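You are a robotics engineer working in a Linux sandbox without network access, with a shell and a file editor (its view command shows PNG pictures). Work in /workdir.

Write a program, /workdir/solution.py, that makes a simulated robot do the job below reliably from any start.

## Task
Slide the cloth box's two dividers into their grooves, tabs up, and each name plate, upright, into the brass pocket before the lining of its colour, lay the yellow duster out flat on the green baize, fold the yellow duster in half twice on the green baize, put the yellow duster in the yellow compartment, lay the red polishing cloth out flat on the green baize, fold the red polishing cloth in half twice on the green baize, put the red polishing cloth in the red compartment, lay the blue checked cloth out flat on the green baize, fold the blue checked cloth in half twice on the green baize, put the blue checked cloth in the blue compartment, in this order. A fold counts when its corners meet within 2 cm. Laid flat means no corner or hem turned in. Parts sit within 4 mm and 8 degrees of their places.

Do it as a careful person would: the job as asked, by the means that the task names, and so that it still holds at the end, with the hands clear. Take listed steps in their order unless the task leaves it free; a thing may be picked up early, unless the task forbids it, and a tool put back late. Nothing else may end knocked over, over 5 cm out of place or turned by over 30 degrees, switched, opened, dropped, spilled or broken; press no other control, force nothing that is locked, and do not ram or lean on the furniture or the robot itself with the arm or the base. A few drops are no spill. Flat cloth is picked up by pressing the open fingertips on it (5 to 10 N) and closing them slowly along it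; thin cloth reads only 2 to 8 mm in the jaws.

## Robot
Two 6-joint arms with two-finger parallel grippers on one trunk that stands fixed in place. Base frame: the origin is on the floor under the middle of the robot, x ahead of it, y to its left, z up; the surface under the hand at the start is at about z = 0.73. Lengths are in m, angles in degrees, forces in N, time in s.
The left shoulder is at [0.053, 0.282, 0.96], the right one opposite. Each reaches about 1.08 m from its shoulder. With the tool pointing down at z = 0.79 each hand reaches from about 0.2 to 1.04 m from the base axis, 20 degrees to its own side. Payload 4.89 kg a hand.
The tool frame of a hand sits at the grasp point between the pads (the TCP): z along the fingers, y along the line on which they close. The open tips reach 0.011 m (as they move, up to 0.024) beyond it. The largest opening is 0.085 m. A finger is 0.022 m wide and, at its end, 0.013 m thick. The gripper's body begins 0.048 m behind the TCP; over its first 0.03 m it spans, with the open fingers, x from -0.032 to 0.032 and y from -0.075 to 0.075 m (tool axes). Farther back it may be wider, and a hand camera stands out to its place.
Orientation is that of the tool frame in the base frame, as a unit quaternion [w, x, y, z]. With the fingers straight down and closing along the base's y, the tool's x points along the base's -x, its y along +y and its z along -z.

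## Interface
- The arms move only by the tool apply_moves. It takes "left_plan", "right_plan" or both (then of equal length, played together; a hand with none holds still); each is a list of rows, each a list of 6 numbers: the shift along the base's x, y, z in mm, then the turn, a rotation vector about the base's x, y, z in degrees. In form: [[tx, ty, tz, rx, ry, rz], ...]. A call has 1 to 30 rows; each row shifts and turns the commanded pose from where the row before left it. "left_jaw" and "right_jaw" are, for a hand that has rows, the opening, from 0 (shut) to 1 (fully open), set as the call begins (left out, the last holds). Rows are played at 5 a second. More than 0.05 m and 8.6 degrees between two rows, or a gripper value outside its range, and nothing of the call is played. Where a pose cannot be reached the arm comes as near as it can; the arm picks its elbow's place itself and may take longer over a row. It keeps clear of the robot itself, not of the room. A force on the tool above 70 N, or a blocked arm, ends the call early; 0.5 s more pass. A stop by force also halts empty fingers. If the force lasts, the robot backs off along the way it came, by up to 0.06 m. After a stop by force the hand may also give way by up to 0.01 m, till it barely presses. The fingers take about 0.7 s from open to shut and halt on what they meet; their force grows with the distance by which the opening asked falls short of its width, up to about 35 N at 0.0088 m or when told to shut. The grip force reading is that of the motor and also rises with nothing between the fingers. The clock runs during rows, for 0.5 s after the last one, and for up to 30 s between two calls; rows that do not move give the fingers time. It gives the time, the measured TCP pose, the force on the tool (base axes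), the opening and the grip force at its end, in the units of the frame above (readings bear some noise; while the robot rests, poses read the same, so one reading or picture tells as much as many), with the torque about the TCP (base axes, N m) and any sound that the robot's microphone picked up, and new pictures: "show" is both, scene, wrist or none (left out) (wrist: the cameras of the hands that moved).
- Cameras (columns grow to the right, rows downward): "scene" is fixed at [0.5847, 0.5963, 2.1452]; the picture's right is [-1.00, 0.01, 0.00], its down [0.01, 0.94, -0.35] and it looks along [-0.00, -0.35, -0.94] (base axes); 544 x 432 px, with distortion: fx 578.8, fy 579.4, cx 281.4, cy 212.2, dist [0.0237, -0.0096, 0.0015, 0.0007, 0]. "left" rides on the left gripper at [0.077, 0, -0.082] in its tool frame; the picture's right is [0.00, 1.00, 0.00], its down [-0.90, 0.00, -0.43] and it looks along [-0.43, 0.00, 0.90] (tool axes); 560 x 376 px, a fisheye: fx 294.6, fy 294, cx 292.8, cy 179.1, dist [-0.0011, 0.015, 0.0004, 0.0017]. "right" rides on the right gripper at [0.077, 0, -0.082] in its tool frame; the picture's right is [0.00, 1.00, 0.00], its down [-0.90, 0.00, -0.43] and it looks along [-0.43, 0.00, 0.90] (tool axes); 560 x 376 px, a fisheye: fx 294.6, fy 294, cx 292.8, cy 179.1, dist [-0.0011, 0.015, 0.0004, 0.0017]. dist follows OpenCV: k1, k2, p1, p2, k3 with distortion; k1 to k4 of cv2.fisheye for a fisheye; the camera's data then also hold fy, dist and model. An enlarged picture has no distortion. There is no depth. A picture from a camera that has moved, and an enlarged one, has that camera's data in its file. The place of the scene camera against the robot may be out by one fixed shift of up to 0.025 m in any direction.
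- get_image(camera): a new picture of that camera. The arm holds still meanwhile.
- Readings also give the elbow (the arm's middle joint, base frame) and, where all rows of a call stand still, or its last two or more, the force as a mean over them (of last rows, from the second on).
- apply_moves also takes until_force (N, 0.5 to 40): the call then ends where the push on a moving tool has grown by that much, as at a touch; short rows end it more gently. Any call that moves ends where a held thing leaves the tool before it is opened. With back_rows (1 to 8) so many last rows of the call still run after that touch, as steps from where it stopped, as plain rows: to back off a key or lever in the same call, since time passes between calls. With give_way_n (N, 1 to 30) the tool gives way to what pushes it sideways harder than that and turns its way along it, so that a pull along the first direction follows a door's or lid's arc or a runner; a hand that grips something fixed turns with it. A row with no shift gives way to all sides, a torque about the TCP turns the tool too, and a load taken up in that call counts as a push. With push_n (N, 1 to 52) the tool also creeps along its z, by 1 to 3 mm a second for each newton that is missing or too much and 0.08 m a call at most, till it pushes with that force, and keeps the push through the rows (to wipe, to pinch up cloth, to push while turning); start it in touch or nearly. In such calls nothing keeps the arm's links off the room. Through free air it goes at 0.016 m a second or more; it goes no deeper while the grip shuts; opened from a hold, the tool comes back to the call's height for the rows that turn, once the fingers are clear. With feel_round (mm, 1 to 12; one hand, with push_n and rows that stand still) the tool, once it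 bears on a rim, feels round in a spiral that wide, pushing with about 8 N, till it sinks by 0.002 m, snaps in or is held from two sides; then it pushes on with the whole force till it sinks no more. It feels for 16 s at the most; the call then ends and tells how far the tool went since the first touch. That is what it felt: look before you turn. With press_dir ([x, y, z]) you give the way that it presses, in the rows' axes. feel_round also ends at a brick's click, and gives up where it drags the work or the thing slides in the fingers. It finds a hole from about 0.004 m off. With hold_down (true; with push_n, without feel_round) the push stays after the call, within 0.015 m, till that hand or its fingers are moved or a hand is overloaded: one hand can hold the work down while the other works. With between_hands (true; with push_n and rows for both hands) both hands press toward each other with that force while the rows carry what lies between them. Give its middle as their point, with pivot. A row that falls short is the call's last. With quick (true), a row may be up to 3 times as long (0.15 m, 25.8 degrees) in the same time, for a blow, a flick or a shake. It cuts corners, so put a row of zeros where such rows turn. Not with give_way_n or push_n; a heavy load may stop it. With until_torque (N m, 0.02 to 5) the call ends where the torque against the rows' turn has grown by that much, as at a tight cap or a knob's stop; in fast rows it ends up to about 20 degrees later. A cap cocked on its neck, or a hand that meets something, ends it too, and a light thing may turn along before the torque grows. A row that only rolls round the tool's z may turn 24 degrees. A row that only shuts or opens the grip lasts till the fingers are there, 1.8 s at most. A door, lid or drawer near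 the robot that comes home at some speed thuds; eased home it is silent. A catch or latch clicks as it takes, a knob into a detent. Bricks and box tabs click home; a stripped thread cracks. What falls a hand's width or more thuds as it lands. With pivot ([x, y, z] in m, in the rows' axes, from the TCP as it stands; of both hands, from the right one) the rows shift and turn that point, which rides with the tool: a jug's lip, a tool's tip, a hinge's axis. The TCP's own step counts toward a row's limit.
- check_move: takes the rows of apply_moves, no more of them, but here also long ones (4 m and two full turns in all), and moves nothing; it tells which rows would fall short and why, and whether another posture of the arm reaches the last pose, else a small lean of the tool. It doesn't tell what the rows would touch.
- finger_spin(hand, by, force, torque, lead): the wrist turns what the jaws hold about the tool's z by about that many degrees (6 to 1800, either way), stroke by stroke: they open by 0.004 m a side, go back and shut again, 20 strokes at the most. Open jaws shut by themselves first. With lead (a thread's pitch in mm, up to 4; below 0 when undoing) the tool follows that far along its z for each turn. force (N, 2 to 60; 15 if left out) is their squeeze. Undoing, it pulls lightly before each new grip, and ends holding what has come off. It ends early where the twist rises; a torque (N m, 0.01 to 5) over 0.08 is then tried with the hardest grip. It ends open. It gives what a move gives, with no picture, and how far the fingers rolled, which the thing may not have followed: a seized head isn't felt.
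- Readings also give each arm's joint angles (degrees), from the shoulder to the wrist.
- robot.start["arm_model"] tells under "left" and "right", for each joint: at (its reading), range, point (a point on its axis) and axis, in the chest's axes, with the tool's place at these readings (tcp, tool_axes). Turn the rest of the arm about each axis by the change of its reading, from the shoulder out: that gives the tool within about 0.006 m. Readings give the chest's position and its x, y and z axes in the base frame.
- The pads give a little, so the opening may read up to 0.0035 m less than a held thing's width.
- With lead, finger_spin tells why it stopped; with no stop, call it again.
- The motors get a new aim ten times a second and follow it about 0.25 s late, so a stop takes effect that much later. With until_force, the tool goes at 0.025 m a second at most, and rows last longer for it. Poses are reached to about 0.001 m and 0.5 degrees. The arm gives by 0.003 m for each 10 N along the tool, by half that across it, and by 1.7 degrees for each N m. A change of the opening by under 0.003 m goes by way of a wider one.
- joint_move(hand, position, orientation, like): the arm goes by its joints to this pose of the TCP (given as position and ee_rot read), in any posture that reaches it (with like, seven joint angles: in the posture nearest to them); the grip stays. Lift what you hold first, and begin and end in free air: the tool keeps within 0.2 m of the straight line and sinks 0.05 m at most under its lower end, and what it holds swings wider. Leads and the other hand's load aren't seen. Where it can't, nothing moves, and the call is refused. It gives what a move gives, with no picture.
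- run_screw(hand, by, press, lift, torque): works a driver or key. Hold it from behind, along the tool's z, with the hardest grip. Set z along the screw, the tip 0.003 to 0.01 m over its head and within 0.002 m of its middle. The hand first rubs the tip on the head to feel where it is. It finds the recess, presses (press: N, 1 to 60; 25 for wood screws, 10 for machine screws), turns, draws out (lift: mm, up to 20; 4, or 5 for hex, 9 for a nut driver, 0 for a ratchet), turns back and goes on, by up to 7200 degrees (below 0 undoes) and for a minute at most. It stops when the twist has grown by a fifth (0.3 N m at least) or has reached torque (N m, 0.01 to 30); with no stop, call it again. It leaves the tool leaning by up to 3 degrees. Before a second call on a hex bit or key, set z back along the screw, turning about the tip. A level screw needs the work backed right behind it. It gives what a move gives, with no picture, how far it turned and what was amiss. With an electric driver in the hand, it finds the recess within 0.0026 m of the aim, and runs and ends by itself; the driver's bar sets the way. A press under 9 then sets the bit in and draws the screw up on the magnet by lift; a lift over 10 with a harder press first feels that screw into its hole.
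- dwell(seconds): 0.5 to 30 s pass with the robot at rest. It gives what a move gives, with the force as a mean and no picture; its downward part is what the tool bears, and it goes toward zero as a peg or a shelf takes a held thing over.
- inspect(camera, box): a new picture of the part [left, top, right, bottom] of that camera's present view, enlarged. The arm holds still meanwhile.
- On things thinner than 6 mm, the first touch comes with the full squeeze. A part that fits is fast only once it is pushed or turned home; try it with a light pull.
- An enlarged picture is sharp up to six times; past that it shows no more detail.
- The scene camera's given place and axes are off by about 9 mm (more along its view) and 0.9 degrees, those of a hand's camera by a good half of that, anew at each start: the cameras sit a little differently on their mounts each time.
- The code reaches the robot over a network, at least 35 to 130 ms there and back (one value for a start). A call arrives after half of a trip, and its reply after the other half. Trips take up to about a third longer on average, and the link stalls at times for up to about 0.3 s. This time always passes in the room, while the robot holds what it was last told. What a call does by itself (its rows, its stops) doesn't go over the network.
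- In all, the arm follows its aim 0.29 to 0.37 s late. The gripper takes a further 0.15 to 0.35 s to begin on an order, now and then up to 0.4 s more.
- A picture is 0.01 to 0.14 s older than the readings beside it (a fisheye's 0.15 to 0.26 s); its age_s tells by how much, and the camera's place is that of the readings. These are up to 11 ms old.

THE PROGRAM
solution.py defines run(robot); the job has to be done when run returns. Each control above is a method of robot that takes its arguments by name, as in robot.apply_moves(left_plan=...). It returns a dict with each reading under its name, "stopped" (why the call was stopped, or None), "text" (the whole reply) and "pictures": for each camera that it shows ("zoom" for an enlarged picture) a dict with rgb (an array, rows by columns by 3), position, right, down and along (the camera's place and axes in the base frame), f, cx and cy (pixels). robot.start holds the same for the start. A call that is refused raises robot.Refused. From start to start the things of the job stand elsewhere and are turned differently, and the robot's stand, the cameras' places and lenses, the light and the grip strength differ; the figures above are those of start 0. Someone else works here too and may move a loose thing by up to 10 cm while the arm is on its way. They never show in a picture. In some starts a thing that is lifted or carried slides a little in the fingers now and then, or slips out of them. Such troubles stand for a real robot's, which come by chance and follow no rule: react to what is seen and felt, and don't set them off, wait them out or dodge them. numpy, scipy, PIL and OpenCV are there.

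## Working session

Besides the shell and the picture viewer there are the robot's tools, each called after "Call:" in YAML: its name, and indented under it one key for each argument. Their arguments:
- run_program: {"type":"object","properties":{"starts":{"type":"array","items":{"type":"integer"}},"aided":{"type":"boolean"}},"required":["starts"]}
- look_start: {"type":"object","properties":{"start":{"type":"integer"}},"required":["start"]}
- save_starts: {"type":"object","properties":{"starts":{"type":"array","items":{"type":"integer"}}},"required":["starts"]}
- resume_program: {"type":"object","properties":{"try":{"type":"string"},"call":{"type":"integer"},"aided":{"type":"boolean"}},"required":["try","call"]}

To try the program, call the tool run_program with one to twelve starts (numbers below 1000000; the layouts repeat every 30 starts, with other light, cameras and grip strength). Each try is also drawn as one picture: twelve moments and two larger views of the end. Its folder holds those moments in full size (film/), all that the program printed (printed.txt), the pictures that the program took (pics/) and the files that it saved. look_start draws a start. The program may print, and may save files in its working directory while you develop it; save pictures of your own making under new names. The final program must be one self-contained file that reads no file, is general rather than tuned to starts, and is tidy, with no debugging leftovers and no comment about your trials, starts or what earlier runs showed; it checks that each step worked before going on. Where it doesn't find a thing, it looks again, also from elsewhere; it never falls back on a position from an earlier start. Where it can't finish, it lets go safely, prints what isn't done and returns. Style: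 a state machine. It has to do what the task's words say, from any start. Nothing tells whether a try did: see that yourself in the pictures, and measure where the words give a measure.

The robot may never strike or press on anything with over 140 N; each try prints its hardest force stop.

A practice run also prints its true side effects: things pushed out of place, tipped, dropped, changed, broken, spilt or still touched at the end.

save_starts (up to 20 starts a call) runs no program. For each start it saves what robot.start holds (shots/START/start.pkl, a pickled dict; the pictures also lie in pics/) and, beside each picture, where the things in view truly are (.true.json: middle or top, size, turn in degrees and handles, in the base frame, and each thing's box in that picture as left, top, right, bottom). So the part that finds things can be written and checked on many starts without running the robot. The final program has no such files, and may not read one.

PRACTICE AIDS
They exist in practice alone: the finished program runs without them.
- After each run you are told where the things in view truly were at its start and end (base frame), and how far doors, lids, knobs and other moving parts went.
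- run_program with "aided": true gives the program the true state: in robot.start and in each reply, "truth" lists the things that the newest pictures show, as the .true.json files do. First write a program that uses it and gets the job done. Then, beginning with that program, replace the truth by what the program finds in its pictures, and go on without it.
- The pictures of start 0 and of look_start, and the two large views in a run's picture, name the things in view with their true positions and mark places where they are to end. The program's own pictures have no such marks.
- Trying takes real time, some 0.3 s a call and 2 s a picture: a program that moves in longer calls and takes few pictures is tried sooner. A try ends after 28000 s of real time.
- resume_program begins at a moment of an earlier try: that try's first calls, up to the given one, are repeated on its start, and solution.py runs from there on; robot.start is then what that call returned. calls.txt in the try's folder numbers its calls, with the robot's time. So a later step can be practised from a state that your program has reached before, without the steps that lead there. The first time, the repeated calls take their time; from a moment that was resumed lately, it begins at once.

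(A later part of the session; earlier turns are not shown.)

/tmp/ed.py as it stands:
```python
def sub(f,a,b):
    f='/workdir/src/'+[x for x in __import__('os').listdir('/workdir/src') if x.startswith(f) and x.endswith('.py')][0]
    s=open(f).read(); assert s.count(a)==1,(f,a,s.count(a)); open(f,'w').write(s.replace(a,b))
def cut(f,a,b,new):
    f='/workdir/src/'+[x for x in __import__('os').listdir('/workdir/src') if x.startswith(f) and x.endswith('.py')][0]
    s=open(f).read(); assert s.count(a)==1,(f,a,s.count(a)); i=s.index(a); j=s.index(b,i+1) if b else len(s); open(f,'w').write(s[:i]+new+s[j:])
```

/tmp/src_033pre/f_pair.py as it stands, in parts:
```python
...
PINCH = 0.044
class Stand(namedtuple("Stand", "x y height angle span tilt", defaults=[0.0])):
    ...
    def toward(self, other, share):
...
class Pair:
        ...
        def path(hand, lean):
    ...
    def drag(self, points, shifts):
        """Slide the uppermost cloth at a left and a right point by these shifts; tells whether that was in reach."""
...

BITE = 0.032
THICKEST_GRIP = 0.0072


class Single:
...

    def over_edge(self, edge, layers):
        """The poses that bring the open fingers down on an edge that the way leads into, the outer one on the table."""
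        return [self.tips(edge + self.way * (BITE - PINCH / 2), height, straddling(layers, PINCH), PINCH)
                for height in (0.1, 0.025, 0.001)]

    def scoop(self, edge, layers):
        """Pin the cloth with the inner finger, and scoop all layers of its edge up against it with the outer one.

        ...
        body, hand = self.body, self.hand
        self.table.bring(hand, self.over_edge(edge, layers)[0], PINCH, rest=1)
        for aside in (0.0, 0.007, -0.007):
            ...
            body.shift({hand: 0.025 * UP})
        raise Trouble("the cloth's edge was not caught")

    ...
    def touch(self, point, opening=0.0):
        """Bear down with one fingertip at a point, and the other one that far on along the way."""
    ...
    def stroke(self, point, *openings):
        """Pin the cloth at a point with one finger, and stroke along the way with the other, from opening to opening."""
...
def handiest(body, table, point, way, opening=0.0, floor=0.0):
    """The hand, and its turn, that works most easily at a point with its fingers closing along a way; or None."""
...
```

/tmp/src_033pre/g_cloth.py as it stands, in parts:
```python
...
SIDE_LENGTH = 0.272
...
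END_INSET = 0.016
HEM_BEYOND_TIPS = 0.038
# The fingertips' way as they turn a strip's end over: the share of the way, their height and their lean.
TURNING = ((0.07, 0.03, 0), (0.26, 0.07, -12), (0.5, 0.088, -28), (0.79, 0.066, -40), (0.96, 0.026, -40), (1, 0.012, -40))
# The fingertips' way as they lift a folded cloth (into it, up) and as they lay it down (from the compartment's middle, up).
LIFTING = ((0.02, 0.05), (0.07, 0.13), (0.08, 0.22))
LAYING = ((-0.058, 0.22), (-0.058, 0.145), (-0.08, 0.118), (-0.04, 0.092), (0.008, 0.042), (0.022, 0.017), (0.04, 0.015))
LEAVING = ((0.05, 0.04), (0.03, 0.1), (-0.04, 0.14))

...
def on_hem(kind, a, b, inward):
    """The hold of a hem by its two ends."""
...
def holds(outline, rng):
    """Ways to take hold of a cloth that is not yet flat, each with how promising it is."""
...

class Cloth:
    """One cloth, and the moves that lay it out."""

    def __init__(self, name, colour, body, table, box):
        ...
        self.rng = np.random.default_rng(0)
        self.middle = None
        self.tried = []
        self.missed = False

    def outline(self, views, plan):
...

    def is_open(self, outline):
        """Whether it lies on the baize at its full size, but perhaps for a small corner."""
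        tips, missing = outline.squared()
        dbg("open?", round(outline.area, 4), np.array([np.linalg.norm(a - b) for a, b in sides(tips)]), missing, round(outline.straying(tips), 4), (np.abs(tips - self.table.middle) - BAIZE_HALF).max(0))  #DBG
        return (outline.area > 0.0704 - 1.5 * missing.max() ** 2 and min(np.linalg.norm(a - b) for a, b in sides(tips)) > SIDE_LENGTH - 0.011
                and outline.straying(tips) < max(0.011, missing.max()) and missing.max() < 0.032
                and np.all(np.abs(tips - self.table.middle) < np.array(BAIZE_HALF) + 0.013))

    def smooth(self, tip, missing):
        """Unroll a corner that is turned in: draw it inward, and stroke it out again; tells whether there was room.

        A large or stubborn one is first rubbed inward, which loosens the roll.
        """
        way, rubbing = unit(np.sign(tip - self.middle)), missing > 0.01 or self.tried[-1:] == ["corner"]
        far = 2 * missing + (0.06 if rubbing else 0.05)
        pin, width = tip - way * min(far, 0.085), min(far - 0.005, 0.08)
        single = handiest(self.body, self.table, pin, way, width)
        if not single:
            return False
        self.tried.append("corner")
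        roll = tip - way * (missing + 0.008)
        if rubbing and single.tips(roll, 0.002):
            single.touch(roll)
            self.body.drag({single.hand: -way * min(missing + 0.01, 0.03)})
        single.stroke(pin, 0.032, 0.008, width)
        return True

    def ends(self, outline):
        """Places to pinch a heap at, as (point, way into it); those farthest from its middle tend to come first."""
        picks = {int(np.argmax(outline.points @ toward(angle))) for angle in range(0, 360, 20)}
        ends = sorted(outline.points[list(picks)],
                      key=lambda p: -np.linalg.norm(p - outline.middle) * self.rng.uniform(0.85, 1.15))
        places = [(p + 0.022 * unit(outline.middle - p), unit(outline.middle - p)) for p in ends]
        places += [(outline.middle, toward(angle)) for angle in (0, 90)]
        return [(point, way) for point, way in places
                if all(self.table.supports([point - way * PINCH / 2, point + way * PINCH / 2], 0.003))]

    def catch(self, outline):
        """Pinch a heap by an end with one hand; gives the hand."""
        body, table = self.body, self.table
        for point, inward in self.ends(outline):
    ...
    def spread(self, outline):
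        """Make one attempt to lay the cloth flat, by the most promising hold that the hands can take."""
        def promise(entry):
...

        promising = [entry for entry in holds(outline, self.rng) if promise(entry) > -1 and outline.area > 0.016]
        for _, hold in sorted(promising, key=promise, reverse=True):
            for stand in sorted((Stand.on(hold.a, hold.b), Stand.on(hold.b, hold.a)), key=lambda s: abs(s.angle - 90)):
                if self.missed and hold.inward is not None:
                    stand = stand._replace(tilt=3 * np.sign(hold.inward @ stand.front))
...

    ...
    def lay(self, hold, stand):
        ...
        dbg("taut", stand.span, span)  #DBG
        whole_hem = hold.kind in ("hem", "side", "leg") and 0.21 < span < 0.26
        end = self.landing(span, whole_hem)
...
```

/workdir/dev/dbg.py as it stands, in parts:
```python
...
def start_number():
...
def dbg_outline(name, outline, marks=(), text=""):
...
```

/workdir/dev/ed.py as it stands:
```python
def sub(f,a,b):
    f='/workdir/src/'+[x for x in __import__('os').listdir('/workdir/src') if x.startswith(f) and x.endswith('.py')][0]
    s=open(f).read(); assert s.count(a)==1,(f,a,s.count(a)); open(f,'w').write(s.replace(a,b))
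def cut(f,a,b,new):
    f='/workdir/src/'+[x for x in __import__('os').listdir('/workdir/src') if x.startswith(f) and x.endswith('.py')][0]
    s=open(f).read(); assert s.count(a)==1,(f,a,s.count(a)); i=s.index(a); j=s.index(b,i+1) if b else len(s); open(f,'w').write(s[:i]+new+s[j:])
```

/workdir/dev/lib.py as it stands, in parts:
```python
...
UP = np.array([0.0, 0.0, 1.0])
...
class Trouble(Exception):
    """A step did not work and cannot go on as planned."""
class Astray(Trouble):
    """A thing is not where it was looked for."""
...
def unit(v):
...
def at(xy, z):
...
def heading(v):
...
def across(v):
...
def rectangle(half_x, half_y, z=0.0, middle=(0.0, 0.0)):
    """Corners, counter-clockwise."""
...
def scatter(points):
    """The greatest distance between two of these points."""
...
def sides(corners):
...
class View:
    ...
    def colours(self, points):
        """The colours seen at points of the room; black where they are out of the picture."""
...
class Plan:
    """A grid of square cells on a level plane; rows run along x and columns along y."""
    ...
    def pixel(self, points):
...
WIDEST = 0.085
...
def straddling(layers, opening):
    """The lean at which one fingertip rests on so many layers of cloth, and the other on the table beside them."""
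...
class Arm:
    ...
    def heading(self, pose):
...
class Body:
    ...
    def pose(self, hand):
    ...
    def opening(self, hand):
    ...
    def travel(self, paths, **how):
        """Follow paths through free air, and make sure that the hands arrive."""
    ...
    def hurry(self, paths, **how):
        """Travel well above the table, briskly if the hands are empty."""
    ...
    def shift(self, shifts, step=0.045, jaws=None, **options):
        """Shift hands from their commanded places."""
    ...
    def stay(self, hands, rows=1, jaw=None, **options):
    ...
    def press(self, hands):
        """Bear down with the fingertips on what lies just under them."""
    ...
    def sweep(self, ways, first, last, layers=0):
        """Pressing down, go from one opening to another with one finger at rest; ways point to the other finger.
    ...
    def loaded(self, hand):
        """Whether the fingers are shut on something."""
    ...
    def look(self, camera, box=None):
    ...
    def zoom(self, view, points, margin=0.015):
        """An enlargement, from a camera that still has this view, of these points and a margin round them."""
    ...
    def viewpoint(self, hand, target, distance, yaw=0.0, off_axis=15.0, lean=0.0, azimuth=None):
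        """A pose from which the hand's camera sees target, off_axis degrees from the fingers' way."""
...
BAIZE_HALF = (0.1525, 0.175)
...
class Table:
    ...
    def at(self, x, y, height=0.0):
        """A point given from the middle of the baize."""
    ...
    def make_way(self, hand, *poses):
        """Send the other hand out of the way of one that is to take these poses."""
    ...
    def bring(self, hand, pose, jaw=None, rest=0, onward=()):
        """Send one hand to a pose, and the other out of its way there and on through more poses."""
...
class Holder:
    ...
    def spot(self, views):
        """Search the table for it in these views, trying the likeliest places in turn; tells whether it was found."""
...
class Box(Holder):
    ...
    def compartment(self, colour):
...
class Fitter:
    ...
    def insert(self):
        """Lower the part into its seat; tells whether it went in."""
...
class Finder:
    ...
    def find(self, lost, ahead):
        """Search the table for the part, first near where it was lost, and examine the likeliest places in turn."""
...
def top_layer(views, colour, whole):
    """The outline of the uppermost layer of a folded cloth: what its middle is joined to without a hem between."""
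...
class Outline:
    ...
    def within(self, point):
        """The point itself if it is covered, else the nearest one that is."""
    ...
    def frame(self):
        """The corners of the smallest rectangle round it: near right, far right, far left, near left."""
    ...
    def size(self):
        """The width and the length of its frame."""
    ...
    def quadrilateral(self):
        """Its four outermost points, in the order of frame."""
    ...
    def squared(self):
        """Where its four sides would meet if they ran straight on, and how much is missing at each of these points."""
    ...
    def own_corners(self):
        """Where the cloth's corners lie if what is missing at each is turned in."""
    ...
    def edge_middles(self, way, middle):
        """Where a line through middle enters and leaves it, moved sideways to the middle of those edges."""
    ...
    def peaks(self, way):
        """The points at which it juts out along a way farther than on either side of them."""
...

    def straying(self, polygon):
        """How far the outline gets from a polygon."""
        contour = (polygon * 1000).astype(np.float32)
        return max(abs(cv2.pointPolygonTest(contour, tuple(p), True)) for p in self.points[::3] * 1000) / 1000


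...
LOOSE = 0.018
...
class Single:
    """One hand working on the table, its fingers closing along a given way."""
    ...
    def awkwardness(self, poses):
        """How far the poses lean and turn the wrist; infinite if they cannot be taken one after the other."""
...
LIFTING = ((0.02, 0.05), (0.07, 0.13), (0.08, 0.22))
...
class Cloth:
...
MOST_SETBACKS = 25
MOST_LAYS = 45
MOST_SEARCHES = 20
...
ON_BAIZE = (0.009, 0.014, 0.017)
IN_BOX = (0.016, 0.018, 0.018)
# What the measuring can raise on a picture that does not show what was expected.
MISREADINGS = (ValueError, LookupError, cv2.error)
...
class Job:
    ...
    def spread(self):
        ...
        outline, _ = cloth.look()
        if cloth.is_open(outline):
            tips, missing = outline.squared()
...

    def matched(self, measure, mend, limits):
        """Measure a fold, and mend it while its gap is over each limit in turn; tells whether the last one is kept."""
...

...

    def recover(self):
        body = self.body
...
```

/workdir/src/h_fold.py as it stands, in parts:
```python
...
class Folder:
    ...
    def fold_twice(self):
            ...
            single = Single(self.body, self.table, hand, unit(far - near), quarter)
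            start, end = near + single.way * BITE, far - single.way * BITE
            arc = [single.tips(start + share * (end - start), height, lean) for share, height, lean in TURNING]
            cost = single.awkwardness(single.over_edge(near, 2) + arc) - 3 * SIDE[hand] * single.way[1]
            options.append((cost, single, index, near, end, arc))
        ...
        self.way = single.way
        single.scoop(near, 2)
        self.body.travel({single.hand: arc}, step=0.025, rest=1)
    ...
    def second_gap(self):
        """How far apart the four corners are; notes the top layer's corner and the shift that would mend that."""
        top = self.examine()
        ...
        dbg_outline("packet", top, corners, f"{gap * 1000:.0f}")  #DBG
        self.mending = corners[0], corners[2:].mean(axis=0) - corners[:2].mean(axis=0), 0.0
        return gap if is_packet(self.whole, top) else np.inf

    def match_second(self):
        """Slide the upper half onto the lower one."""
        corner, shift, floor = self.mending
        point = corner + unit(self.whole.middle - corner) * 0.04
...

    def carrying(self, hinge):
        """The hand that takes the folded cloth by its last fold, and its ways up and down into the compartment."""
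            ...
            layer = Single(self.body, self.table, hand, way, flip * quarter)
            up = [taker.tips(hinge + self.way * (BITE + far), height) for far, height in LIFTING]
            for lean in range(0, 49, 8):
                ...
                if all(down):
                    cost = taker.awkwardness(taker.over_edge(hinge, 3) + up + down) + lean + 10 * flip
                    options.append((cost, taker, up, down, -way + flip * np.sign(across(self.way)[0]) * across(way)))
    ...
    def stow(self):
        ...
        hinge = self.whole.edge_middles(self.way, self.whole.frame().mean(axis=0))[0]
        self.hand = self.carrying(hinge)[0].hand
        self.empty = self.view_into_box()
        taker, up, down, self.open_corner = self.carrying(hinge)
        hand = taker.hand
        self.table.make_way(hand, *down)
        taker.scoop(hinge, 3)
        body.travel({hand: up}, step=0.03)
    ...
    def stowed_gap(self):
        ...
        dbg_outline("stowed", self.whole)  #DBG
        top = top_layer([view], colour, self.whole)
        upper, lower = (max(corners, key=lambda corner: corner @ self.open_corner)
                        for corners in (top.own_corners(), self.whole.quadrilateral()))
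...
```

```bash
cd /workdir; sed -n 100,229p src/c_table.py; grep -n "def straddling" -A4 src/b_robot.py
```

```text
        """Move the hands up and apart by small steps, one at a time, until the arms are well clear of each other."""
        body = self.body
        for _ in range(8):
            poses = {hand: body.pose(hand) for hand in HANDS}
            if body.clearance(poses) > 0.04:
                return
            steps = [{hand: poses[hand].shifted(0.04 * unit(way))} for hand in HANDS
                     for way in product((-1, 0, 1), (-1, 0, 1), (0, 1)) if any(way)]
            for step in sorted(steps, key=lambda step: -body.clearance({**poses, **step})):
                (hand, pose), = step.items()
                if body.reaches(hand, pose) and body.room(pose, body.jaws[hand]) > 0.003 and body.passable({hand: [pose]}):
                    body.follow({hand: [pose]}, step=0.02)
                    break

    def set_down(self, hand):
        """Lower what a hand holds until it touches, let go of it, and rise."""
        body = self.body
        body.shift({hand: (self.level + 0.03 - body.pose(hand).p[2]) * UP}, step=0.005, until_force=3)
        body.stay([hand], 1, jaw=body.opening(hand) + 0.015)
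        body.shift({hand: 0.08 * UP})

    def supports(self, points, margin):
        """Which of these points are over the table, at least so far from its edges."""
        (low, high), points = self.bounds, np.asarray(points)[..., :2]
        return np.all((points > low + margin) & (points < high - margin), axis=-1)

    def find_baize(self):
        body = self.body
        views = [View(camera, picture) for camera, picture in body.robot.start["pictures"].items()]
        middle = green_middle(views)
        for sideways in (0.12, 0.12, -0.2):
            if middle is not None:
                break
            body.shift({hand: [0, sideways * SIDE[hand], 0] for hand in HANDS})
            views += [body.look(camera) for camera in HANDS + ("scene",)]
            middle = green_middle(views[-3:])
            middle = green_middle(views) if middle is None else middle
        if middle is None:
            raise Trouble("the green baize was not found")
        self.middle, self.level = middle, NOMINAL_LEVEL

    def survey(self):
        """Find the baize, calibrate both hand cameras on it, and feel the table's height."""
        body = self.body
        self.find_baize()
        views = []
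        for hand in HANDS:
            poses = [body.viewpoint(hand, self.at(0, 0), distance, yaw * SIDE[hand], 17, lean)
                     for yaw, distance, lean in ((70, 0.30, 0), (0, 0.27, 14), (-70, 0.30, 0), (0, 0.37, 0))]
            self.make_way(hand, *poses)
            for pose in poses:
                self.send({hand: pose}, rest=2)
                views.append(body.look(hand))
        for hand in HANDS:
            self.balance(hand, [view for view in views if view.camera == hand])
        baize, _ = calibrate(views, self.middle, self.level, 0.02)
        self.middle, self.level = baize.p[:2], baize.p[2]
        hand = "right" if body.reaches("right", Pose(self.at(0, -0.1, 0.1), pointing())) else "left"
        self.level = self.feel_level(hand)
        baize, mounts = calibrate(views, self.middle, self.level, 1e-6)
        self.middle = baize.p[:2]
        body.mounts.update(mounts)
        self.near = self.find_near_edge(views)
        body.wall = self.near + TABLE_DEPTH - 0.01
        dbg("table", self.middle, self.level, self.near)  #DBG
        return views

    def balance(self, camera, views):
        """Set a camera's colours, and those of its views, so that the table top beside the baize is grey."""
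        points = [self.at(x, y) for x, y in product(np.linspace(-0.13, 0.13, 20), (-0.23, -0.21, 0.21, 0.23, 0.25))]
        colours = np.vstack([view.colours(points) for view in views])
        white = np.median(colours[coloured(colours, "pale")], axis=0)
        self.body.gains[camera] = white.mean() / white
        for view in views:
            view.rgb = balanced(view.rgb, self.body.gains[camera])

    def feel_level(self, hand):
        body = self.body
        spot = Pose(self.at(0, 0.1 * SIDE[hand], 0.125), pointing())
        self.bring(hand, spot, 0.02)
        body.travel({hand: [Pose(at(spot.p, self.level + tip_reach(0.02) + 0.012), spot.r)]}, step=0.03)
        if body.shift({hand: -0.024 * UP}, step=0.003, until_force=3):
            raise Trouble("the table was not felt where it was seen")
        body.stay([hand], 3)
        level = body.pose(hand).p[2] - tip_reach(0.02)
        dbg("touch", level, body.force(hand))  #DBG
        body.shift({hand: 0.1 * UP}, jaws={hand: WIDEST})
        return level

    def find_near_edge(self, views):
        edge = Edge(at((0, 0.17), 0), at((0, -0.17), 0), lambda a, b: coloured(a, "pale") & (a.sum(-1) > 1.1 * b.sum(-1)))
        guess = Pose(self.at(-BAIZE_HALF[0] - 0.017, 0))
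        return fit_edges(views, [edge], lambda numbers: guess.shifted([numbers[0], 0, 0]), [0.01], [0.008, 0.002]).place.p[0]

    @property
    def bounds(self):
        """Two opposite corners of the table top."""
        return (np.array([self.near, self.middle[1] - TABLE_HALF_WIDTH]),
                np.array([self.near + TABLE_DEPTH, self.middle[1] + TABLE_HALF_WIDTH]))

    def overview(self, ahead=0.0):
        """Four views that cover the table between them."""
        views = []
        for sideways in (0.16, 0.4):
            self.send({hand: self.body.viewpoint(hand, self.at(ahead, sideways * SIDE[hand]), 0.48, 0, 14)
                       for hand in HANDS}, jaws={hand: WIDEST for hand in HANDS}, rest=2)
            views += [self.body.look(hand) for hand in HANDS]
        return views

    def nearest_hand(self, point):
        return min(HANDS, key=lambda hand: np.linalg.norm(self.body.arms[hand].base[:2] - point[:2]))

    def close_views(self, point, distance, apart, hand=None):
        """Two views of a point, from either side of it."""
        body, hand = self.body, hand or self.nearest_hand(point)
        views = []
        for side in sorted((-1, 1), key=lambda side: side * (point[1] - body.pose(hand).p[1])):
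            pose = body.viewpoint(hand, point + [0, side * apart / 2, 0], distance, 0, 16)
            self.bring(hand, pose, WIDEST, rest=2)
            views.append(body.look(hand))
        return views

    def free(self, plan, margin=0.002, without=()):
        """The cells of a plan that no obstacle stands on."""
        mask = np.ones(plan.shape, bool)
        for name, blocks in self.body.obstacles.items():
            for place, half in blocks if name not in without else ():
                mask &= ~plan.region(place(rectangle(*half[:2] + margin)))
        return mask

37:def straddling(layers, opening):
38-    """The lean at which one fingertip rests on so many layers of cloth, and the other on the table beside them."""
39-    return min(degrees(0.00095 * layers / (max(opening, 0.006) + 0.013)), 9.0)
40-
41-
```

```bash
cd /workdir; sed -n 18,99p src/c_table.py; sed -n 1,36p src/b_robot.py
```

```text
    if np.any(np.abs(high - low - 2 * np.array(BAIZE_HALF)) > 0.06):
        return None
    return (low + high) / 2


def calibrate(views, middle, level, level_sigma):
    """Fit the baize's place and the hand cameras' mounts to the baize's edges."""
    def mount(numbers, hand):
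        return numbers[4:10] if hand == "left" else numbers[10:16]

    for view in views:
        view.pose = view.given
    fit = fit_edges(views, [Edge(a, b, between("green", "pale")) for a, b in sides(rectangle(*BAIZE_HALF))],
                    lambda numbers: Pose.flat(*numbers[:4] + (*middle, level, 0)),
                    [0.03, 0.03, level_sigma, 3] + [4, 4, 4, 0.5, 0.5, 0.5] * 2, [0.03, 0.01, 0.003, 0.001],
                    lambda numbers, view: view.given.nudged(mount(numbers, view.camera)))
    dbg("calibration", fit.numbers, fit.found)  #DBG
    if np.sort(fit.found)[1] < 60:
        raise Trouble("too little of the baize's edge was seen")
    return fit.place, {hand: mount(fit.numbers, hand) for hand in HANDS}


class Table:
    """Where the baize and the table are, and the places where idle hands wait."""

    def __init__(self, body):
        self.body = body
        self.middle = self.level = self.near = None

    def at(self, x, y, height=0.0):
        """A point given from the middle of the baize."""
        return np.array([self.middle[0] + x, self.middle[1] + y, self.level + height])

    def shared_spot(self, height=0.0):
        """A point over the baize that both hands reach well."""
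        return self.at(-0.03, np.clip(-self.middle[1], -0.07, 0.07), height)

    def waiting_pose(self, hand, busy=()):
        """Where a hand waits: high up on its own side, and well clear of these poses of the other one."""
        base, here, side = self.body.arms[hand].base, self.body.pose(hand), SIDE[hand]
        spot = self.at(-0.08, 0.44 * side, 0.25)
        spot[1] = side * max(side * spot[1], abs(base[1]) + 0.08, *(side * pose.p[1] + 0.27 for pose in busy))
        way = spot[:2] - base[:2]
        pose = self.body.stance(hand, at(base[:2] + unit(way) * np.clip(hypot(*way), 0.4, 0.75), spot[2]))
        return here if here.p[2] > spot[2] - 0.03 and side * (here.p[1] - pose.p[1]) > -0.02 else pose

    def make_way(self, hand, *poses):
        """Send the other hand out of the way of one that is to take these poses."""
        self.send({OTHER[hand]: self.waiting_pose(OTHER[hand], [self.body.pose(hand), *poses])})

    def bring(self, hand, pose, jaw=None, rest=0, onward=()):
        """Send one hand to a pose, and the other out of its way there and on through more poses."""
        aside = self.waiting_pose(OTHER[hand], [self.body.pose(hand), pose, *onward])
        self.send({OTHER[hand]: aside, hand: pose}, None if jaw is None else {hand: jaw}, rest)

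    def send(self, goals, jaws=None, rest=0):
        """Bring hands to these poses over the top of things. What is held stays held."""
        body = self.body
        jaws = {hand: width for hand, width in (jaws or {}).items() if not body.loaded(hand)}
        goals = {hand: goal for hand, goal in goals.items() if hand in jaws or not body.is_at(hand, goal)}
        if not goals:
            return
        paths = {}
        for hand, goal in goals.items():
            here = body.pose(hand)
            paths[hand] = [self.raised(hand, here), self.raised(hand, goal), goal]
        keep = [k for k in range(2) if any(
            np.linalg.norm(path[k].p - (path[2] if k else body.pose(hand)).p) > 0.005 for hand, path in paths.items())]
        paths = {hand: [path[k] for k in keep + [2]] for hand, path in paths.items()}
        if len(paths) == 1 or body.passable(paths):
            body.hurry(paths, jaws=jaws, rest=rest)
            return
        for hand in sorted(paths, key=lambda hand: not body.passable({hand: paths[hand]})):
            body.hurry({hand: paths[hand]}, jaws={hand: jaws[hand]} if hand in jaws else None, rest=rest)

    def raised(self, hand, pose, height=0.125):
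        """The pose lifted to at least this height, and drawn toward the shoulder if the arm is too short for that."""
        arm, lifted = self.body.arms[hand], Pose(at(pose.p, max(pose.p[2], self.level + height)), pose.r)
        drawn = (lifted.shifted(at(unit((arm.base - pose.p)[:2]) * far, 0)) for far in np.arange(0, 0.06, 0.005))
        return next((pose for pose in drawn if arm.slack(pose) > 0), lifted)

    def untangle(self):
# ---------------------------------------------------------------- the arms

WIDEST = 0.085
CAMERA = np.array([0.077, 0.0, -0.082])
HAND_BALLS = np.array([[0, 0.03, 0.005, 0.02], [0, -0.03, 0.005, 0.02], [0, 0.04, -0.04, 0.027],
                       [0, -0.04, -0.04, 0.027], [0, 0.03, -0.075, 0.036], [0, -0.03, -0.075, 0.036],
                       [0.082, 0, -0.092, 0.028], [-0.045, 0, -0.11, 0.024], [0, 0, -0.115, 0.045],
                       [0, 0, -0.16, 0.046], [0, 0, -0.2, 0.05], [0, 0, -0.26, 0.05]])
FINGER_BALLS = 4
CHAIN = np.vstack([np.linspace(a, b, n) for a, b, n in zip(np.eye(4), np.eye(4)[1:], (4, 5, 11))])


def tip_reach(opening):
    """How far the fingertips stand beyond the TCP at this opening."""
    return np.sqrt(0.057 ** 2 - (opening / 2 - 0.005) ** 2) - 0.0325


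@lru_cache(maxsize=64)
def hand_points(opening):
    """Points on the outside of the fingers, the gripper's body and the camera, in the tool's frame."""
    tip, half = tip_reach(opening), opening / 2
    profile = np.array([[half, tip], [half + 0.013, tip], [half + 0.015, tip - 0.033],
                        [half + 0.036, tip - 0.052], [0.066 + 0.1 * opening, -0.075]])
    line = np.vstack([np.linspace(a, b, n, endpoint=False) for a, b, n in zip(profile, profile[1:], (2, 4, 3, 6))])
    fingers = [(x * (1 + 12 * (tip - z)), side * y, z) for x in (-0.011, 0, 0.011) for side in (-1, 1) for y, z in line]
    palm = product((-0.036, 0, 0.036), (-0.024, -0.008, 0.008, 0.024), (-0.049,))
    camera = product((0.055, 0.07, 0.085, 0.104), (-0.024, -0.008, 0.008, 0.024), (-0.07,))
    return np.array([*fingers, *palm, *camera])


def tips_at(point, r, opening):
    """The pose that has the middle of the fingertips over point, and their lowest edge at its height."""
    lowest = 0.011 * abs(r[2, 0]) + (opening / 2 + 0.013) * abs(r[2, 1])
    return Pose(np.asarray(point) - tip_reach(opening) * r[:, 2] + lowest * UP, r)
```

```bash
cd /workdir; rm -rf /tmp/src_035pre; cp -r src /tmp/src_035pre; python3 - <<'E'
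import sys; sys.path.insert(0,'dev')
from ed import *
# ---- flatness, flaws
sub('g_','''HEM_BEYOND_TIPS = 0.038
''','''HEM_BEYOND_TIPS = 0.038
# A corner that falls short of a sharp one by more than this is turned in.
BLUNTEST = 0.0068
''')
sub('g_','''class Cloth:
''','''def holds_at_flaw(outline, rng):
    """Ways to take a nearly flat cloth by a hem that has a knot or a pucker, so that this gets pulled taut."""
    tips = outline.squared()[0]
    flaw = outline.points[np.argmax(outline.straying(tips))]
    for p, q in sides(tips):
        hold = on_hem("flaw", outline.within(p), outline.within(q), outline.middle - p)
        outward = unit(p - q) * rng.uniform(0, 0.01)
        if abs((flaw - p) @ hold.inward) < 0.04:
            yield 5 + rng.uniform(0, 1), hold._replace(a=hold.a + outward, b=hold.b - outward)


class Cloth:
''')
sub('g_','''        self.middle = None
        self.tried = []
        self.missed = False
''','''        self.middle = self.loose_corner = None
        self.tried = []
        self.nearly_flat = 0
        self.missed = False
''')
cut('g_','    def is_open(self, outline):','    def ends(self','''    def is_open(self, outline):
        """Whether it lies on the baize at its full size, but perhaps for a small corner."""
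        tips, missing = outline.squared()
        return (outline.area > 0.0704 - 1.5 * missing.max() ** 2 and missing.max() < 0.032
                and min(np.linalg.norm(a - b) for a, b in sides(tips)) > SIDE_LENGTH - 0.011
                and outline.straying(tips).max() < max(0.011, missing.max())
                and np.all(np.abs(tips - self.table.middle) < np.array(BAIZE_HALF) + 0.013))

    def is_flat(self, outline):
        """Whether no corner or hem is turned in; counts the looks in a row at which it was nearly so."""
        tips, missing = outline.squared()  #DBG
        dbg("open?", round(outline.area, 4), np.array([np.linalg.norm(a - b) for a, b in sides(tips)]), missing, round(outline.straying(tips).max(), 4), (np.abs(tips - self.table.middle) - BAIZE_HALF).max(0))  #DBG
        flat = self.is_open(outline) and outline.squared()[1].max() < BLUNTEST
        self.nearly_flat = self.nearly_flat + 1 if outline.area > 0.0655 and not flat else 0
        return flat

    def smooth(self, outline):
        """Unroll a corner that is turned in, if that is the thing to do and there is room; tells whether it was.

        The corner is drawn inward and stroked out again. A large one is first rubbed inward, which loosens the roll;
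        at the second go the stroking finger comes down on the roll itself.
        """
        tip, missing = max(zip(*outline.squared()), key=lambda corner: corner[1])
        stubborn = self.nearly_flat > 2 and 0.012 < missing < 0.04
        if not (stubborn or self.is_open(outline)) or self.tried[-2:] == ["corner"] * 2:
            return False
        way, again = unit(np.sign(tip - self.middle)), self.tried[-1:] == ["corner"]
        far = 2 * missing + (0.06 if again or missing > 0.01 else 0.05)
        pin, width = tip - way * min(far, 0.085), min(far - 0.005, 0.08)
        single = handiest(self.body, self.table, pin, way, width)
        if not single:
            return False
        dbg_outline("ear", outline, [tip], "ear")  #DBG
        dbg("ear", outline.squared()[1], again)  #DBG
        self.tried.append("corner")
        roll = tip - way * (missing + 0.008)
        if again and missing > 0.01:
            single.stroke(roll - way * 0.03, 0.022, min(width, missing + 0.05))
            return True
        if (again or missing > 0.01) and single.tips(roll, 0.002):
            single.touch(roll)
            self.body.drag({single.hand: -way * min(missing + 0.01, 0.03)})
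        single.stroke(pin, 0.032, 0.008, width)
        return True

''')
sub('g_','''        """Places to pinch a heap at, as (point, way into it); those farthest from its middle tend to come first."""
''','''        """Places to pinch a heap at, as (point, way into it); those farthest from its middle tend to come first.

        A folded cloth is best taken by the corner of its top layer alone, since it then falls open.
        """
''')
sub('g_','''        places = [(p + 0.022 * unit(outline.middle - p), unit(outline.middle - p)) for p in ends]
''','''        ends = [(p, 0.022) for p in ends]
        if self.loose_corner is not None and outline.gap(self.loose_corner) < 0.04:
            ends = [(self.loose_corner, inset) for inset in (0.042, 0.055)] + ends
        self.loose_corner = None
        places = [(p + inset * unit(outline.middle - p), unit(outline.middle - p)) for p, inset in ends]
''')
sub('g_','''        promising = [entry for entry in holds(outline, self.rng) if promise(entry) > -1 and outline.area > 0.016]
''','''        promising = [entry for entry in holds(outline, self.rng) if promise(entry) > -1 and outline.area > 0.016]
        if self.nearly_flat > 3 and "flaw" not in self.tried[-2:]:
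            promising += holds_at_flaw(outline, self.rng)
''')
sub('g_','whole_hem = hold.kind in ("hem", "side", "leg") and 0.21 < span < 0.26','whole_hem = hold.kind != "span" and 0.21 < span < 0.265')
cut('e_','    def straying(self, polygon):',None,'''    def straying(self, polygon):
        """How far each of its points is from the sides of a polygon."""
        contour = (polygon * 1000).astype(np.float32)
        return np.abs([cv2.pointPolygonTest(contour, tuple(p), True) for p in self.points * 1000]) / 1000
''')
cut('z_','        if cloth.is_open(outline):','    def matched(','''        if cloth.is_flat(outline):
            dbg_outline("flat", outline, outline.squared()[0], "flat")  #DBG
            dbg("FLAT", cloth.tried)  #DBG
            self.folder = Folder(cloth, outline)
            return State.FOLD_ONCE
        if len(cloth.tried) > MOST_LAYS:
            return State.GIVE_UP
        if not cloth.smooth(outline):
            cloth.spread(outline)
        return State.SPREAD

''')
cut('z_','    def matched(self, measure, mend, limits):','    def recover(','''    def matched(self, measure, mend):
        """Measure a fold, and mend it while its gap is over each limit in turn; tells whether the last one is kept."""
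        gap = measure()
        for limit in ON_BAIZE:
            if not limit < gap < 0.05:
                break
            mend()
            gap, before = measure(), gap
            if before < gap <= ON_BAIZE[-1]:
                break
        return gap <= ON_BAIZE[-1]

    def fold_once(self):
        self.folder.fold_once()
        return State.CHECK_STRIP

    def check_strip(self):
        return State.FOLD_TWICE if self.matched(self.folder.first_gap, self.folder.match_first) else State.SPREAD

    def fold_twice(self):
        self.folder.fold_twice()
        return State.CHECK_PACKET

    def check_packet(self):
        return State.STOW if self.matched(self.folder.second_gap, self.folder.match_second) else State.FETCH

    def stow(self):
        self.folder.stow()
        return State.CHECK_STOWED

    def check_stowed(self):
        if self.folder.stowed_gap() > IN_BOX:
            if _S.get("lenient"): dbg("BADSTOW"); return self.finished()  #DBG
            raise Astray(f"the {self.thing.name} does not lie well in its compartment")
        return self.finished()

''')
sub('z_','IN_BOX = (0.016, 0.018, 0.018)\n','# The widest gap between the corners of a cloth that is left in its compartment.\nIN_BOX = 0.019\n')
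sub('z_','MOST_LAYS = 45','MOST_LAYS = 70')
# ---- folding
sub('h_','''        self.mending = corners[0], corners[2:].mean(axis=0) - corners[:2].mean(axis=0), 0.0
''','''        self.cloth.loose_corner, self.mending = corners[0], corners[2:].mean(axis=0) - corners[:2].mean(axis=0)
''')
cut('h_','        corner, shift, floor = self.mending','    def carrying(','''        point = self.cloth.loose_corner + unit(self.whole.middle - self.cloth.loose_corner) * 0.04
        single = handiest(self.body, self.table, point, self.way)
        if single:
            single.touch(point)
            self.body.drag({single.hand: self.mending})

''')
sub('h_','how far apart' if False else '''"""How far apart the four corners are; notes the top layer's corner and the shift that would mend that."""''','''"""How far apart the four corners are; notes the top layer's corner and the shift that would mend that."""''')
sub('h_','''        self.hand = self.carrying(hinge)[0].hand
        self.empty = self.view_into_box()
''','''        taker, up, down, _ = self.carrying(hinge)
        self.hand = taker.hand
        self.table.make_way(self.hand, *up, *down)
        self.empty = self.view_into_box()
''')
cut('h_','        top = top_layer([view], colour, self.whole)\n        upper, lower',None,'''        return self.corner_gap(top_layer([view], colour, self.whole))

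    def corner_gap(self, top):
        """How far apart the top layer's corner is from those that show under it or peep out beside it."""
        upper, lower = (max(corners, key=lambda corner: corner @ self.open_corner)
                        for corners in (top.own_corners(), self.whole.quadrilateral()))
        peeping = [point for aside in (-25, 25) for point in self.whole.peaks(toward(heading(upper - top.middle) + aside))
                   if np.linalg.norm(point - upper) < 0.085]
        self.cloth.loose_corner, corners = upper, [upper, lower, *peeping]
        _S["corners"] = corners  #DBG
        dbg("GAP3", round(scatter(corners), 4), upper - lower, np.array(self.whole.size()), top.area)  #DBG
        dbg_outline("boxed", top, corners, f"{scatter(corners) * 1000:.0f}")  #DBG
        return scatter(corners) if is_packet(self.whole, top) else np.inf
''')
# ---- a bite of any depth
sub('f_','''    def over_edge(self, edge, layers):
        """The poses that bring the open fingers down on an edge that the way leads into, the outer one on the table."""
        return [self.tips(edge + self.way * (BITE - PINCH / 2), height, straddling(layers, PINCH), PINCH)
                for height in (0.1, 0.025, 0.001)]

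    def scoop(self, edge, layers):''','''    def over_edge(self, edge, bite):
        """The poses that bring the open fingers down on an edge that the way leads into, the outer one on the table."""
        return [self.tips(edge + self.way * (bite.depth - bite.opening / 2), height,
                          straddling(bite.layers, bite.opening), bite.opening) for height in (0.1, 0.025, 0.001)]

    def scoop(self, edge, bite):''')
cut('f_','        self.table.bring(hand, self.over_edge(edge, layers)[0], PINCH, rest=1)','        raise Trouble("the cloth\'s edge','''        self.table.bring(hand, self.over_edge(edge, bite)[0], bite.opening, rest=1)
        for aside in (0.0, 0.007, -0.007):
            down = self.over_edge(edge + across(self.way) * aside + self.way * aside / 2, bite)[1:]
            if not all(down):
                break
            body.travel({hand: down}, step=0.025)
            body.press([hand])
            body.sweep({hand: -self.way}, bite.opening, 0, bite.layers)
            dbg("grip", "scoop", body.opening(hand))  #DBG
            if body.loaded(hand) and body.opening(hand) < bite.thickest:
                return
            body.sweep({hand: -self.way}, 0, bite.opening, bite.layers)
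            body.shift({hand: 0.025 * UP})
''')
sub('f_','''BITE = 0.032
THICKEST_GRIP = 0.0072
''','''# How an edge is taken: how far in, with what opening, of how many layers, and the thickest grip that is not a wad.
Bite = namedtuple("Bite", "depth opening layers thickest")
STRIP_BITE = Bite(0.032, 0.044, 2, 0.0072)
PACKET_BITE = Bite(0.046, 0.058, 3, 0.009)
''')
sub('h_','start, end = near + single.way * BITE, far - single.way * BITE','start, end = near + single.way * STRIP_BITE.depth, far - single.way * STRIP_BITE.depth')
sub('h_','single.over_edge(near, 2)','single.over_edge(near, STRIP_BITE)')
sub('h_','single.scoop(near, 2)','single.scoop(near, STRIP_BITE)')
sub('h_','(BITE + far)','(PACKET_BITE.depth + far)')
sub('h_','taker.over_edge(hinge, 3)','taker.over_edge(hinge, PACKET_BITE)')
sub('h_','taker.scoop(hinge, 3)','taker.scoop(hinge, PACKET_BITE)')
sub('g_','''LAYING = ((-0.058, 0.22), (-0.058, 0.145), (-0.08, 0.118), (-0.04, 0.092), (0.008, 0.042), (0.022, 0.017), (0.04, 0.015))
LEAVING = ((0.05, 0.04), (0.03, 0.1), (-0.04, 0.14))''','''LAYING = ((-0.058, 0.22), (-0.058, 0.135), (-0.08, 0.106), (-0.045, 0.08), (-0.003, 0.038), (0.009, 0.017), (0.026, 0.015))
LEAVING = ((0.045, 0.04), (0.03, 0.1), (-0.04, 0.14))''')
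E
grep -n "floor" src/f_pair.py src/h_fold.py src/g_cloth.py src/dd_stray.py | cut -c1-140; cat dev/t_cloth.py | head -60
```

```text
src/f_pair.py:206:    def __init__(self, body, table, hand, way, quarter, floor=0.0):
src/f_pair.py:207:        """quarter is the hand's yaw counted from the way, 90 or -90; floor is the height of what the cloth lies on."""
src/f_pair.py:209:        self.way, self.quarter, self.level = way, quarter, table.level + floor
src/f_pair.py:281:def handiest(body, table, point, way, opening=0.0, floor=0.0):
src/f_pair.py:288:    best = min((Single(body, table, hand, way, quarter, floor) for hand, quarter in product(HANDS, (90, -90))), key=cost)
src/h_fold.py:173:        floor, label = (plan.region(place(rectangle(*half))) for half in ((0.084, 0.0875), (0.0525, 0.056)))
src/h_fold.py:174:        mask = coloured(now, colour) & floor & ((gain > 1.09 * light) | label)
from fake import *
import time,dbg as D
from multiprocessing import Pool
def one(n):
    job,T=make2(n); R=job.body.robot; m=job.table.middle; out=[]; box=job.box
    box.parts=dict(zip(job.to_do[:5],box.grooves+[box.pockets[c] for c in COLOURS])); box.put(box.place)
    L.dbg=lambda *a: out.append(a[1][0]+str(round(a[3]))+'/'+str(round(float(np.linalg.norm(a[4][0]))))) if a[0]=='carry' else None
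    L.dbg_outline=lambda *a:None
    sq=lambda x0,x1,y0,y1:np.array([(x0,y0),(x1,y0),(x1,y1),(x0,y1)])+m+[-0.012*(n%30 in(7,16,28)),0]
    for c in job.cloths:
        def world(*a): R.polys=[(c.colour,sq(*a))]
        try:
            world(-0.136,0.136,-0.136,0.136); o,_=c.look(); assert c.is_open(o) or n in(7,16,28); tips,_=o.squared()
            if c.colour=='red':
                for k in range(4):
                    try: c.smooth(tips[k],0.01)
                    except Trouble as e: out.append(f'!ear{k}')
            f=Folder(c,o)
            if c.colour=='red': f.fold_once()
            world(0,0.136,-0.136,0.136); g=f.first_gap()
            if c.colour=='red':
                try: f.match_first()
                except Trouble as e: out.append('!drag')
            f.fold_twice(); world(0,0.136,*((0,0.136) if f.end==0 else (-0.136,0))); g2=f.second_gap(); f.match_second(); R.polys=[]; f.stow(); pc=box.compartment(c.colour).p; R.polys=[(c.colour,rectangle(0.068,0.068,0,pc)[:,:2])]; g3=f.stowed_gap(); f.match_second(); out.append('g3=%.0f'%(g3*1000))
            assert max(g,g2)<0.01,(g,g2)
        except (Trouble,AssertionError) as e: out.append(f'!!{c.colour} {e}')
    return f'{n} {np.round(m,2)} t{R.t:.0f} '+' | '.join(out)
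with Pool(2) as p:
    for l in p.map(one,[int(a) for a in sys.argv[1:]] or range(30)): print(l)
```

```bash
cd /workdir; python3 - <<'E'
import sys; sys.path.insert(0,'dev')
from ed import *
cut('g_','''        far = 2 * missing + (0.06 if again''','    def ends(self','''        if again and missing > 0.01:
            far, openings = missing + 0.038, (0.022, missing + 0.04)
        else:
            far = min(2 * missing + 0.055, 0.085)
            openings = 0.032, 0.008, far - 0.005
        single = handiest(self.body, self.table, tip - way * far, way, openings[-1])
        if not single:
            return False
        dbg_outline("ear", outline, [tip], "ear")  #DBG
        dbg("ear", outline.squared()[1], again)  #DBG
        self.tried.append("corner")
        roll = tip - way * (missing + 0.008)
        if again != (missing > 0.01) and single.tips(roll, 0.002):
            single.touch(roll)
            self.body.drag({single.hand: -way * min(missing + 0.01, 0.03)})
        single.stroke(tip - way * far, *openings)
        return True

''')
s=open('dev/t_cloth.py').read()
s=s.replace("""                    try: c.smooth(tips[k],0.01)
""","""                    o2=types.SimpleNamespace(squared=lambda:(tips,0.015*np.eye(4)[k]),area=0.07); c.nearly_flat=4; c.is_open=lambda o:True; c.tried=['corner'] if k%2 else []
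                    try: out.append(f'e{k}{int(c.smooth(o2))}')
""").replace("import time,dbg as D","import types,time,dbg as D").replace("g3=f.stowed_gap(); f.match_second();","g3=f.stowed_gap(); R.grab=True; h=c.catch(c.find()); out.append('fetch %s'%np.round((job.body.pose(h).p-pc)[:2]*1000)); c.trail(h);")
s=s.replace("            f=Folder(c,o)\n","            if c.colour=='blue':\n                c.nearly_flat=5; c.tried=[]; c.pair.stretch=lambda:0.24; c.spread(o); out.append(str(c.tried)); o,_=c.look()\n            f=Folder(c,o)\n")
open('dev/t_cloth.py','w').write(s)
E
cat > exp/e28.py <<'E'
SEED=100
KINDS={'B':(0.046,0),'D':(0.06,0),'C':(0.046,0.015),'O':(0.032,0.025)}
class LayJob(DevJob):
    def stow(self):
        f,body,table,c=self.folder,self.body,self.table,self.thing; way=toward(0); into=f.way; hand='left'
        sg=np.sign(across(into)[0]); spot=table.at(-0.035,0.315); n=0; c.tried=[]
        while body.readings['t']<self.cap and n<6:
            kind=self.kinds[self.k%len(self.kinds)]; self.k+=1; n+=1
            depth,off=KINDS[kind]; bite=Bite(depth,depth+0.012,3,0.0072 if depth<0.04 else 0.0095); side=sg*across(-way); s=(depth-0.046)/0.014
            laying=np.array(LAYING+LEAVING[:2])+s*np.array([(0,0),(0,-0.01),(0.001,-0.012),(-0.005,-0.012),(-0.011,-0.004),(-0.013,0),(-0.014,0),(-0.005,0),(0,0)])
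            hinge=f.whole.edge_middles(into,f.whole.frame().mean(axis=0))[0]+off*sg*across(into); opts=[]
            for q in (90,-90):
                t=Single(body,table,hand,into,q); l=Single(body,table,hand,way,-q,-0.006)
                up=[t.tips(hinge+into*(depth+far),h) for far,h in LIFTING]; down=[l.tips(spot[:2]+way*far+side*off,h,16,LOOSE) for far,h in laying]
                opts.append((t.awkwardness(t.over_edge(hinge,bite)+up+down),t,up,down,q))
            cost,t,up,down,q=min(opts,key=lambda o:o[0])
            if cost==np.inf:
                dbg('NOWAY',kind); continue
            dbg('TRY',kind,n)
            table.make_way(hand,*down); t.scoop(hinge,bite); grip=body.opening(hand)
            body.travel({hand:up},step=0.03); body.travel({hand:down[:1]},step=0.035,rest=2)
            body.travel({hand:down[1:3]},step=0.02)
            body.travel({hand:down[3:7]},step=0.01,until_force=10); body.stay([hand],1,jaw=LOOSE); body.travel({hand:down[7:]},step=0.02)
            body.hurry({hand:[body.viewpoint(hand,spot,0.27,-q,10)]},jaws={hand:WIDEST},rest=2)
            v=body.zoom(body.look(hand),rectangle(0.1,0.1,table.level,spot[:2]))
            f.whole=c.outline([v],Plan(spot[:2]-0.12,spot[:2]+0.12,table.level+0.004,0.001)); c.middle=f.whole.middle
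            f.open_corner=side-way; _S['corners']=[]
            try: gap=f.corner_gap(top_layer([v],c.colour,f.whole))
            except (Astray,ValueError): gap=np.inf
            plan=Plan(f.whole.middle-0.095,f.whole.middle+0.095,table.level+0.004,0.0008)
            im=np.ascontiguousarray(np.uint8(np.clip(v.colours(plan.points)*1.15,0,255)))
            for p in _S['corners']: cv2.circle(im,tuple(int(x) for x in plan.pixel(p)),3,(255,0,255),1)
            im=im[::-1,::-1,::-1]
            cv2.imwrite(f'dbg/lay_{kind}_{n}_{self.k:03d}_{grip*1000:.1f}_{min(gap,0.099)*1000:.0f}.jpg',im if side[1]<0 else im[:,::-1])
            dbg('CARRIED',kind,n,round(grip,4),round(gap,4),np.array(f.whole.size()),round(f.whole.area,4))
            if gap>0.02: break
            into=min((unit(b-a) for a,b in sides(f.whole.frame())),key=lambda w:w@way)
        return State.FETCH
    def fallback_from(self,state,trouble):
        return State.FETCH if state is State.STOW else DevJob.fallback_from(self,state,trouble)
def run(robot):
    S=start_number()
    j=LayJob(robot); j.kinds=['BDCO','CBOD','DOBC','OCDB'][S%4]; j.k=S//4; j.rigid=False; j.rotate=False; j.cap=950
    j.run()
E
python3 build.py exp/dj.py exp/e28.py; cd dev; timeout 500 python3 t_cloth.py 3 26 19 7 2>&1 | tail -12 | cut -c1-500; grep -n "def apply_moves" -A28 fake.py | cut -c1-200
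```

```text
3 [0.47 0.34] t424 l15/16 | l15/16 | fetch [-29.  16.] | g3=5 | e01 | e11 | e21 | e31 | l14/16 | l14/16 | fetch [-30.  15.] | g3=4 | ['flaw'] | l17/16 | l17/16 | fetch [-24.  23.] | g3=4
26 [ 0.57 -0.26] t429 r11/8 | r11/8 | fetch [-28. -16.] | g3=4 | e01 | e11 | e21 | e31 | r16/16 | r16/16 | fetch [-23. -22.] | g3=4 | ['flaw'] | r6/8 | r6/8 | fetch [-23. -23.] | g3=4
19 [ 0.67 -0.06] t424 r16/16 | r16/16 | fetch [-29. -17.] | g3=4 | e01 | e11 | e21 | e31 | l24/16 | l24/16 | fetch [-23.  -3.] | g3=4 | ['flaw'] | r15/16 | r15/16 | fetch [-24. -23.] | g3=4
7 [0.67 0.04] t397 r12/8 | r12/8 | fetch [-25.  19.] | g3=4 | e01 | e10 | e20 | e31 | r1/0 | r1/0 | fetch [-22.  22.] | g3=4 | ['flaw'] | l9/0 | l9/0 | fetch [-16.  13.] | g3=4
12:    def apply_moves(s,**k):
13-        stopped=None
14-        for h in HANDS:
15-            rows=k.get(h+'_plan',[]); assert len(rows)<=30
16-            if k.get('until_force',99)<10 and rows: rows=rows[:2]; stopped='touch'
17-            for r in rows:
18-                lim=3 if k.get('quick') else 1; assert np.linalg.norm(r[:3])<=50*lim+1e-6 and np.linalg.norm(r[3:])<=8.6*lim+1e-6,r
19-                s.P[h]=Pose(s.P[h].p+np.array(r[:3])/1000,turn(r[3:])@s.P[h].r)
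20-            if h+'_jaw' in k: assert rows; s.w[h]=max(k[h+'_jaw']*0.085,0.003)
21-            x,y,z,w=Rotation.from_matrix(s.P[h].r).as_quat()
22-            s.r.update({h+'_position':s.P[h].p.tolist(),h+'_ee_rot':[w,x,y,z],h+'_opening':s.w[h],h+'_contact_force':[0,0,7 if 'push_n' in k else 0]})
23-        s.t+=0.7+0.2*max(len(k.get(h+'_plan',[])) for h in HANDS); s.calls+=1; s.r.update(stopped=stopped,t=s.t,text=''); s.trace.append(dict(s.P)); return dict(s.r)
24-    def check_move(s,**k): return {'text':'every row is in reach'}
25-    def get_image(s,camera):
26-        p=dict(s.start['pictures'][camera]); c=s.P[camera]*s.cam[camera]
27-        p.update(position=c.p,right=c.r[:,0],down=c.r[:,1],along=c.r[:,2]); v=View(camera,p); im=np.full((376,560,3),190,np.uint8)
28-        b=np.array(s.T['green baize']['top'][:2])
29-        for col,poly in [('green',rectangle(*BAIZE_HALF,0,b))]+s.polys:
30-            pts=np.vstack([np.linspace(at(a,0.732),at(b,0.732),30) for a,b in sides(poly)]); cv2.fillPoly(im,[np.round(v.project(pts)*16).astype(np.int32)],RGB[col],cv2.LINE_AA,4)
31-        p['rgb']=im; return {'pictures':{camera:p}}
32-def make(n):
33-    R=Fake(n); body=Body(R); table=Table(body); T=R.T; table.middle=np.array(T['green baize']['top'][:2]); table.level=0.73; table.near=table.middle[0]-0.1675; body.wall=table.near+0.53
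34-    c=np.array(T['yellow compartment']['top']); box=Pose.flat(c[0],c[1],table.level,T['cloth box']['yaw'])
35-    B=lambda P,x,y,hx,hy,h:(P*Pose([x,y,0]),np.array([hx,hy,h]))
36-    body.obstacles['box']=[B(box,0,0,0.269,0.0955,0.05)]+[B(box,x,-0.1,0.0435,0.0095,0.026) for x in (-0.176,0,0.176)]+[B(box,x,-0.0965,0.035,0.008,0.07) for x in (-0.176,0,0.176)]
37-    return body,table,T
38-def make2(n):
39-    R=Fake(n); R.inspect=lambda camera,box:{'pictures':{'zoom':R.get_image(camera)['pictures'][camera]}}
40-    job=Job(R); body,table,box=job.body,job.table,job.box; T=R.T
```

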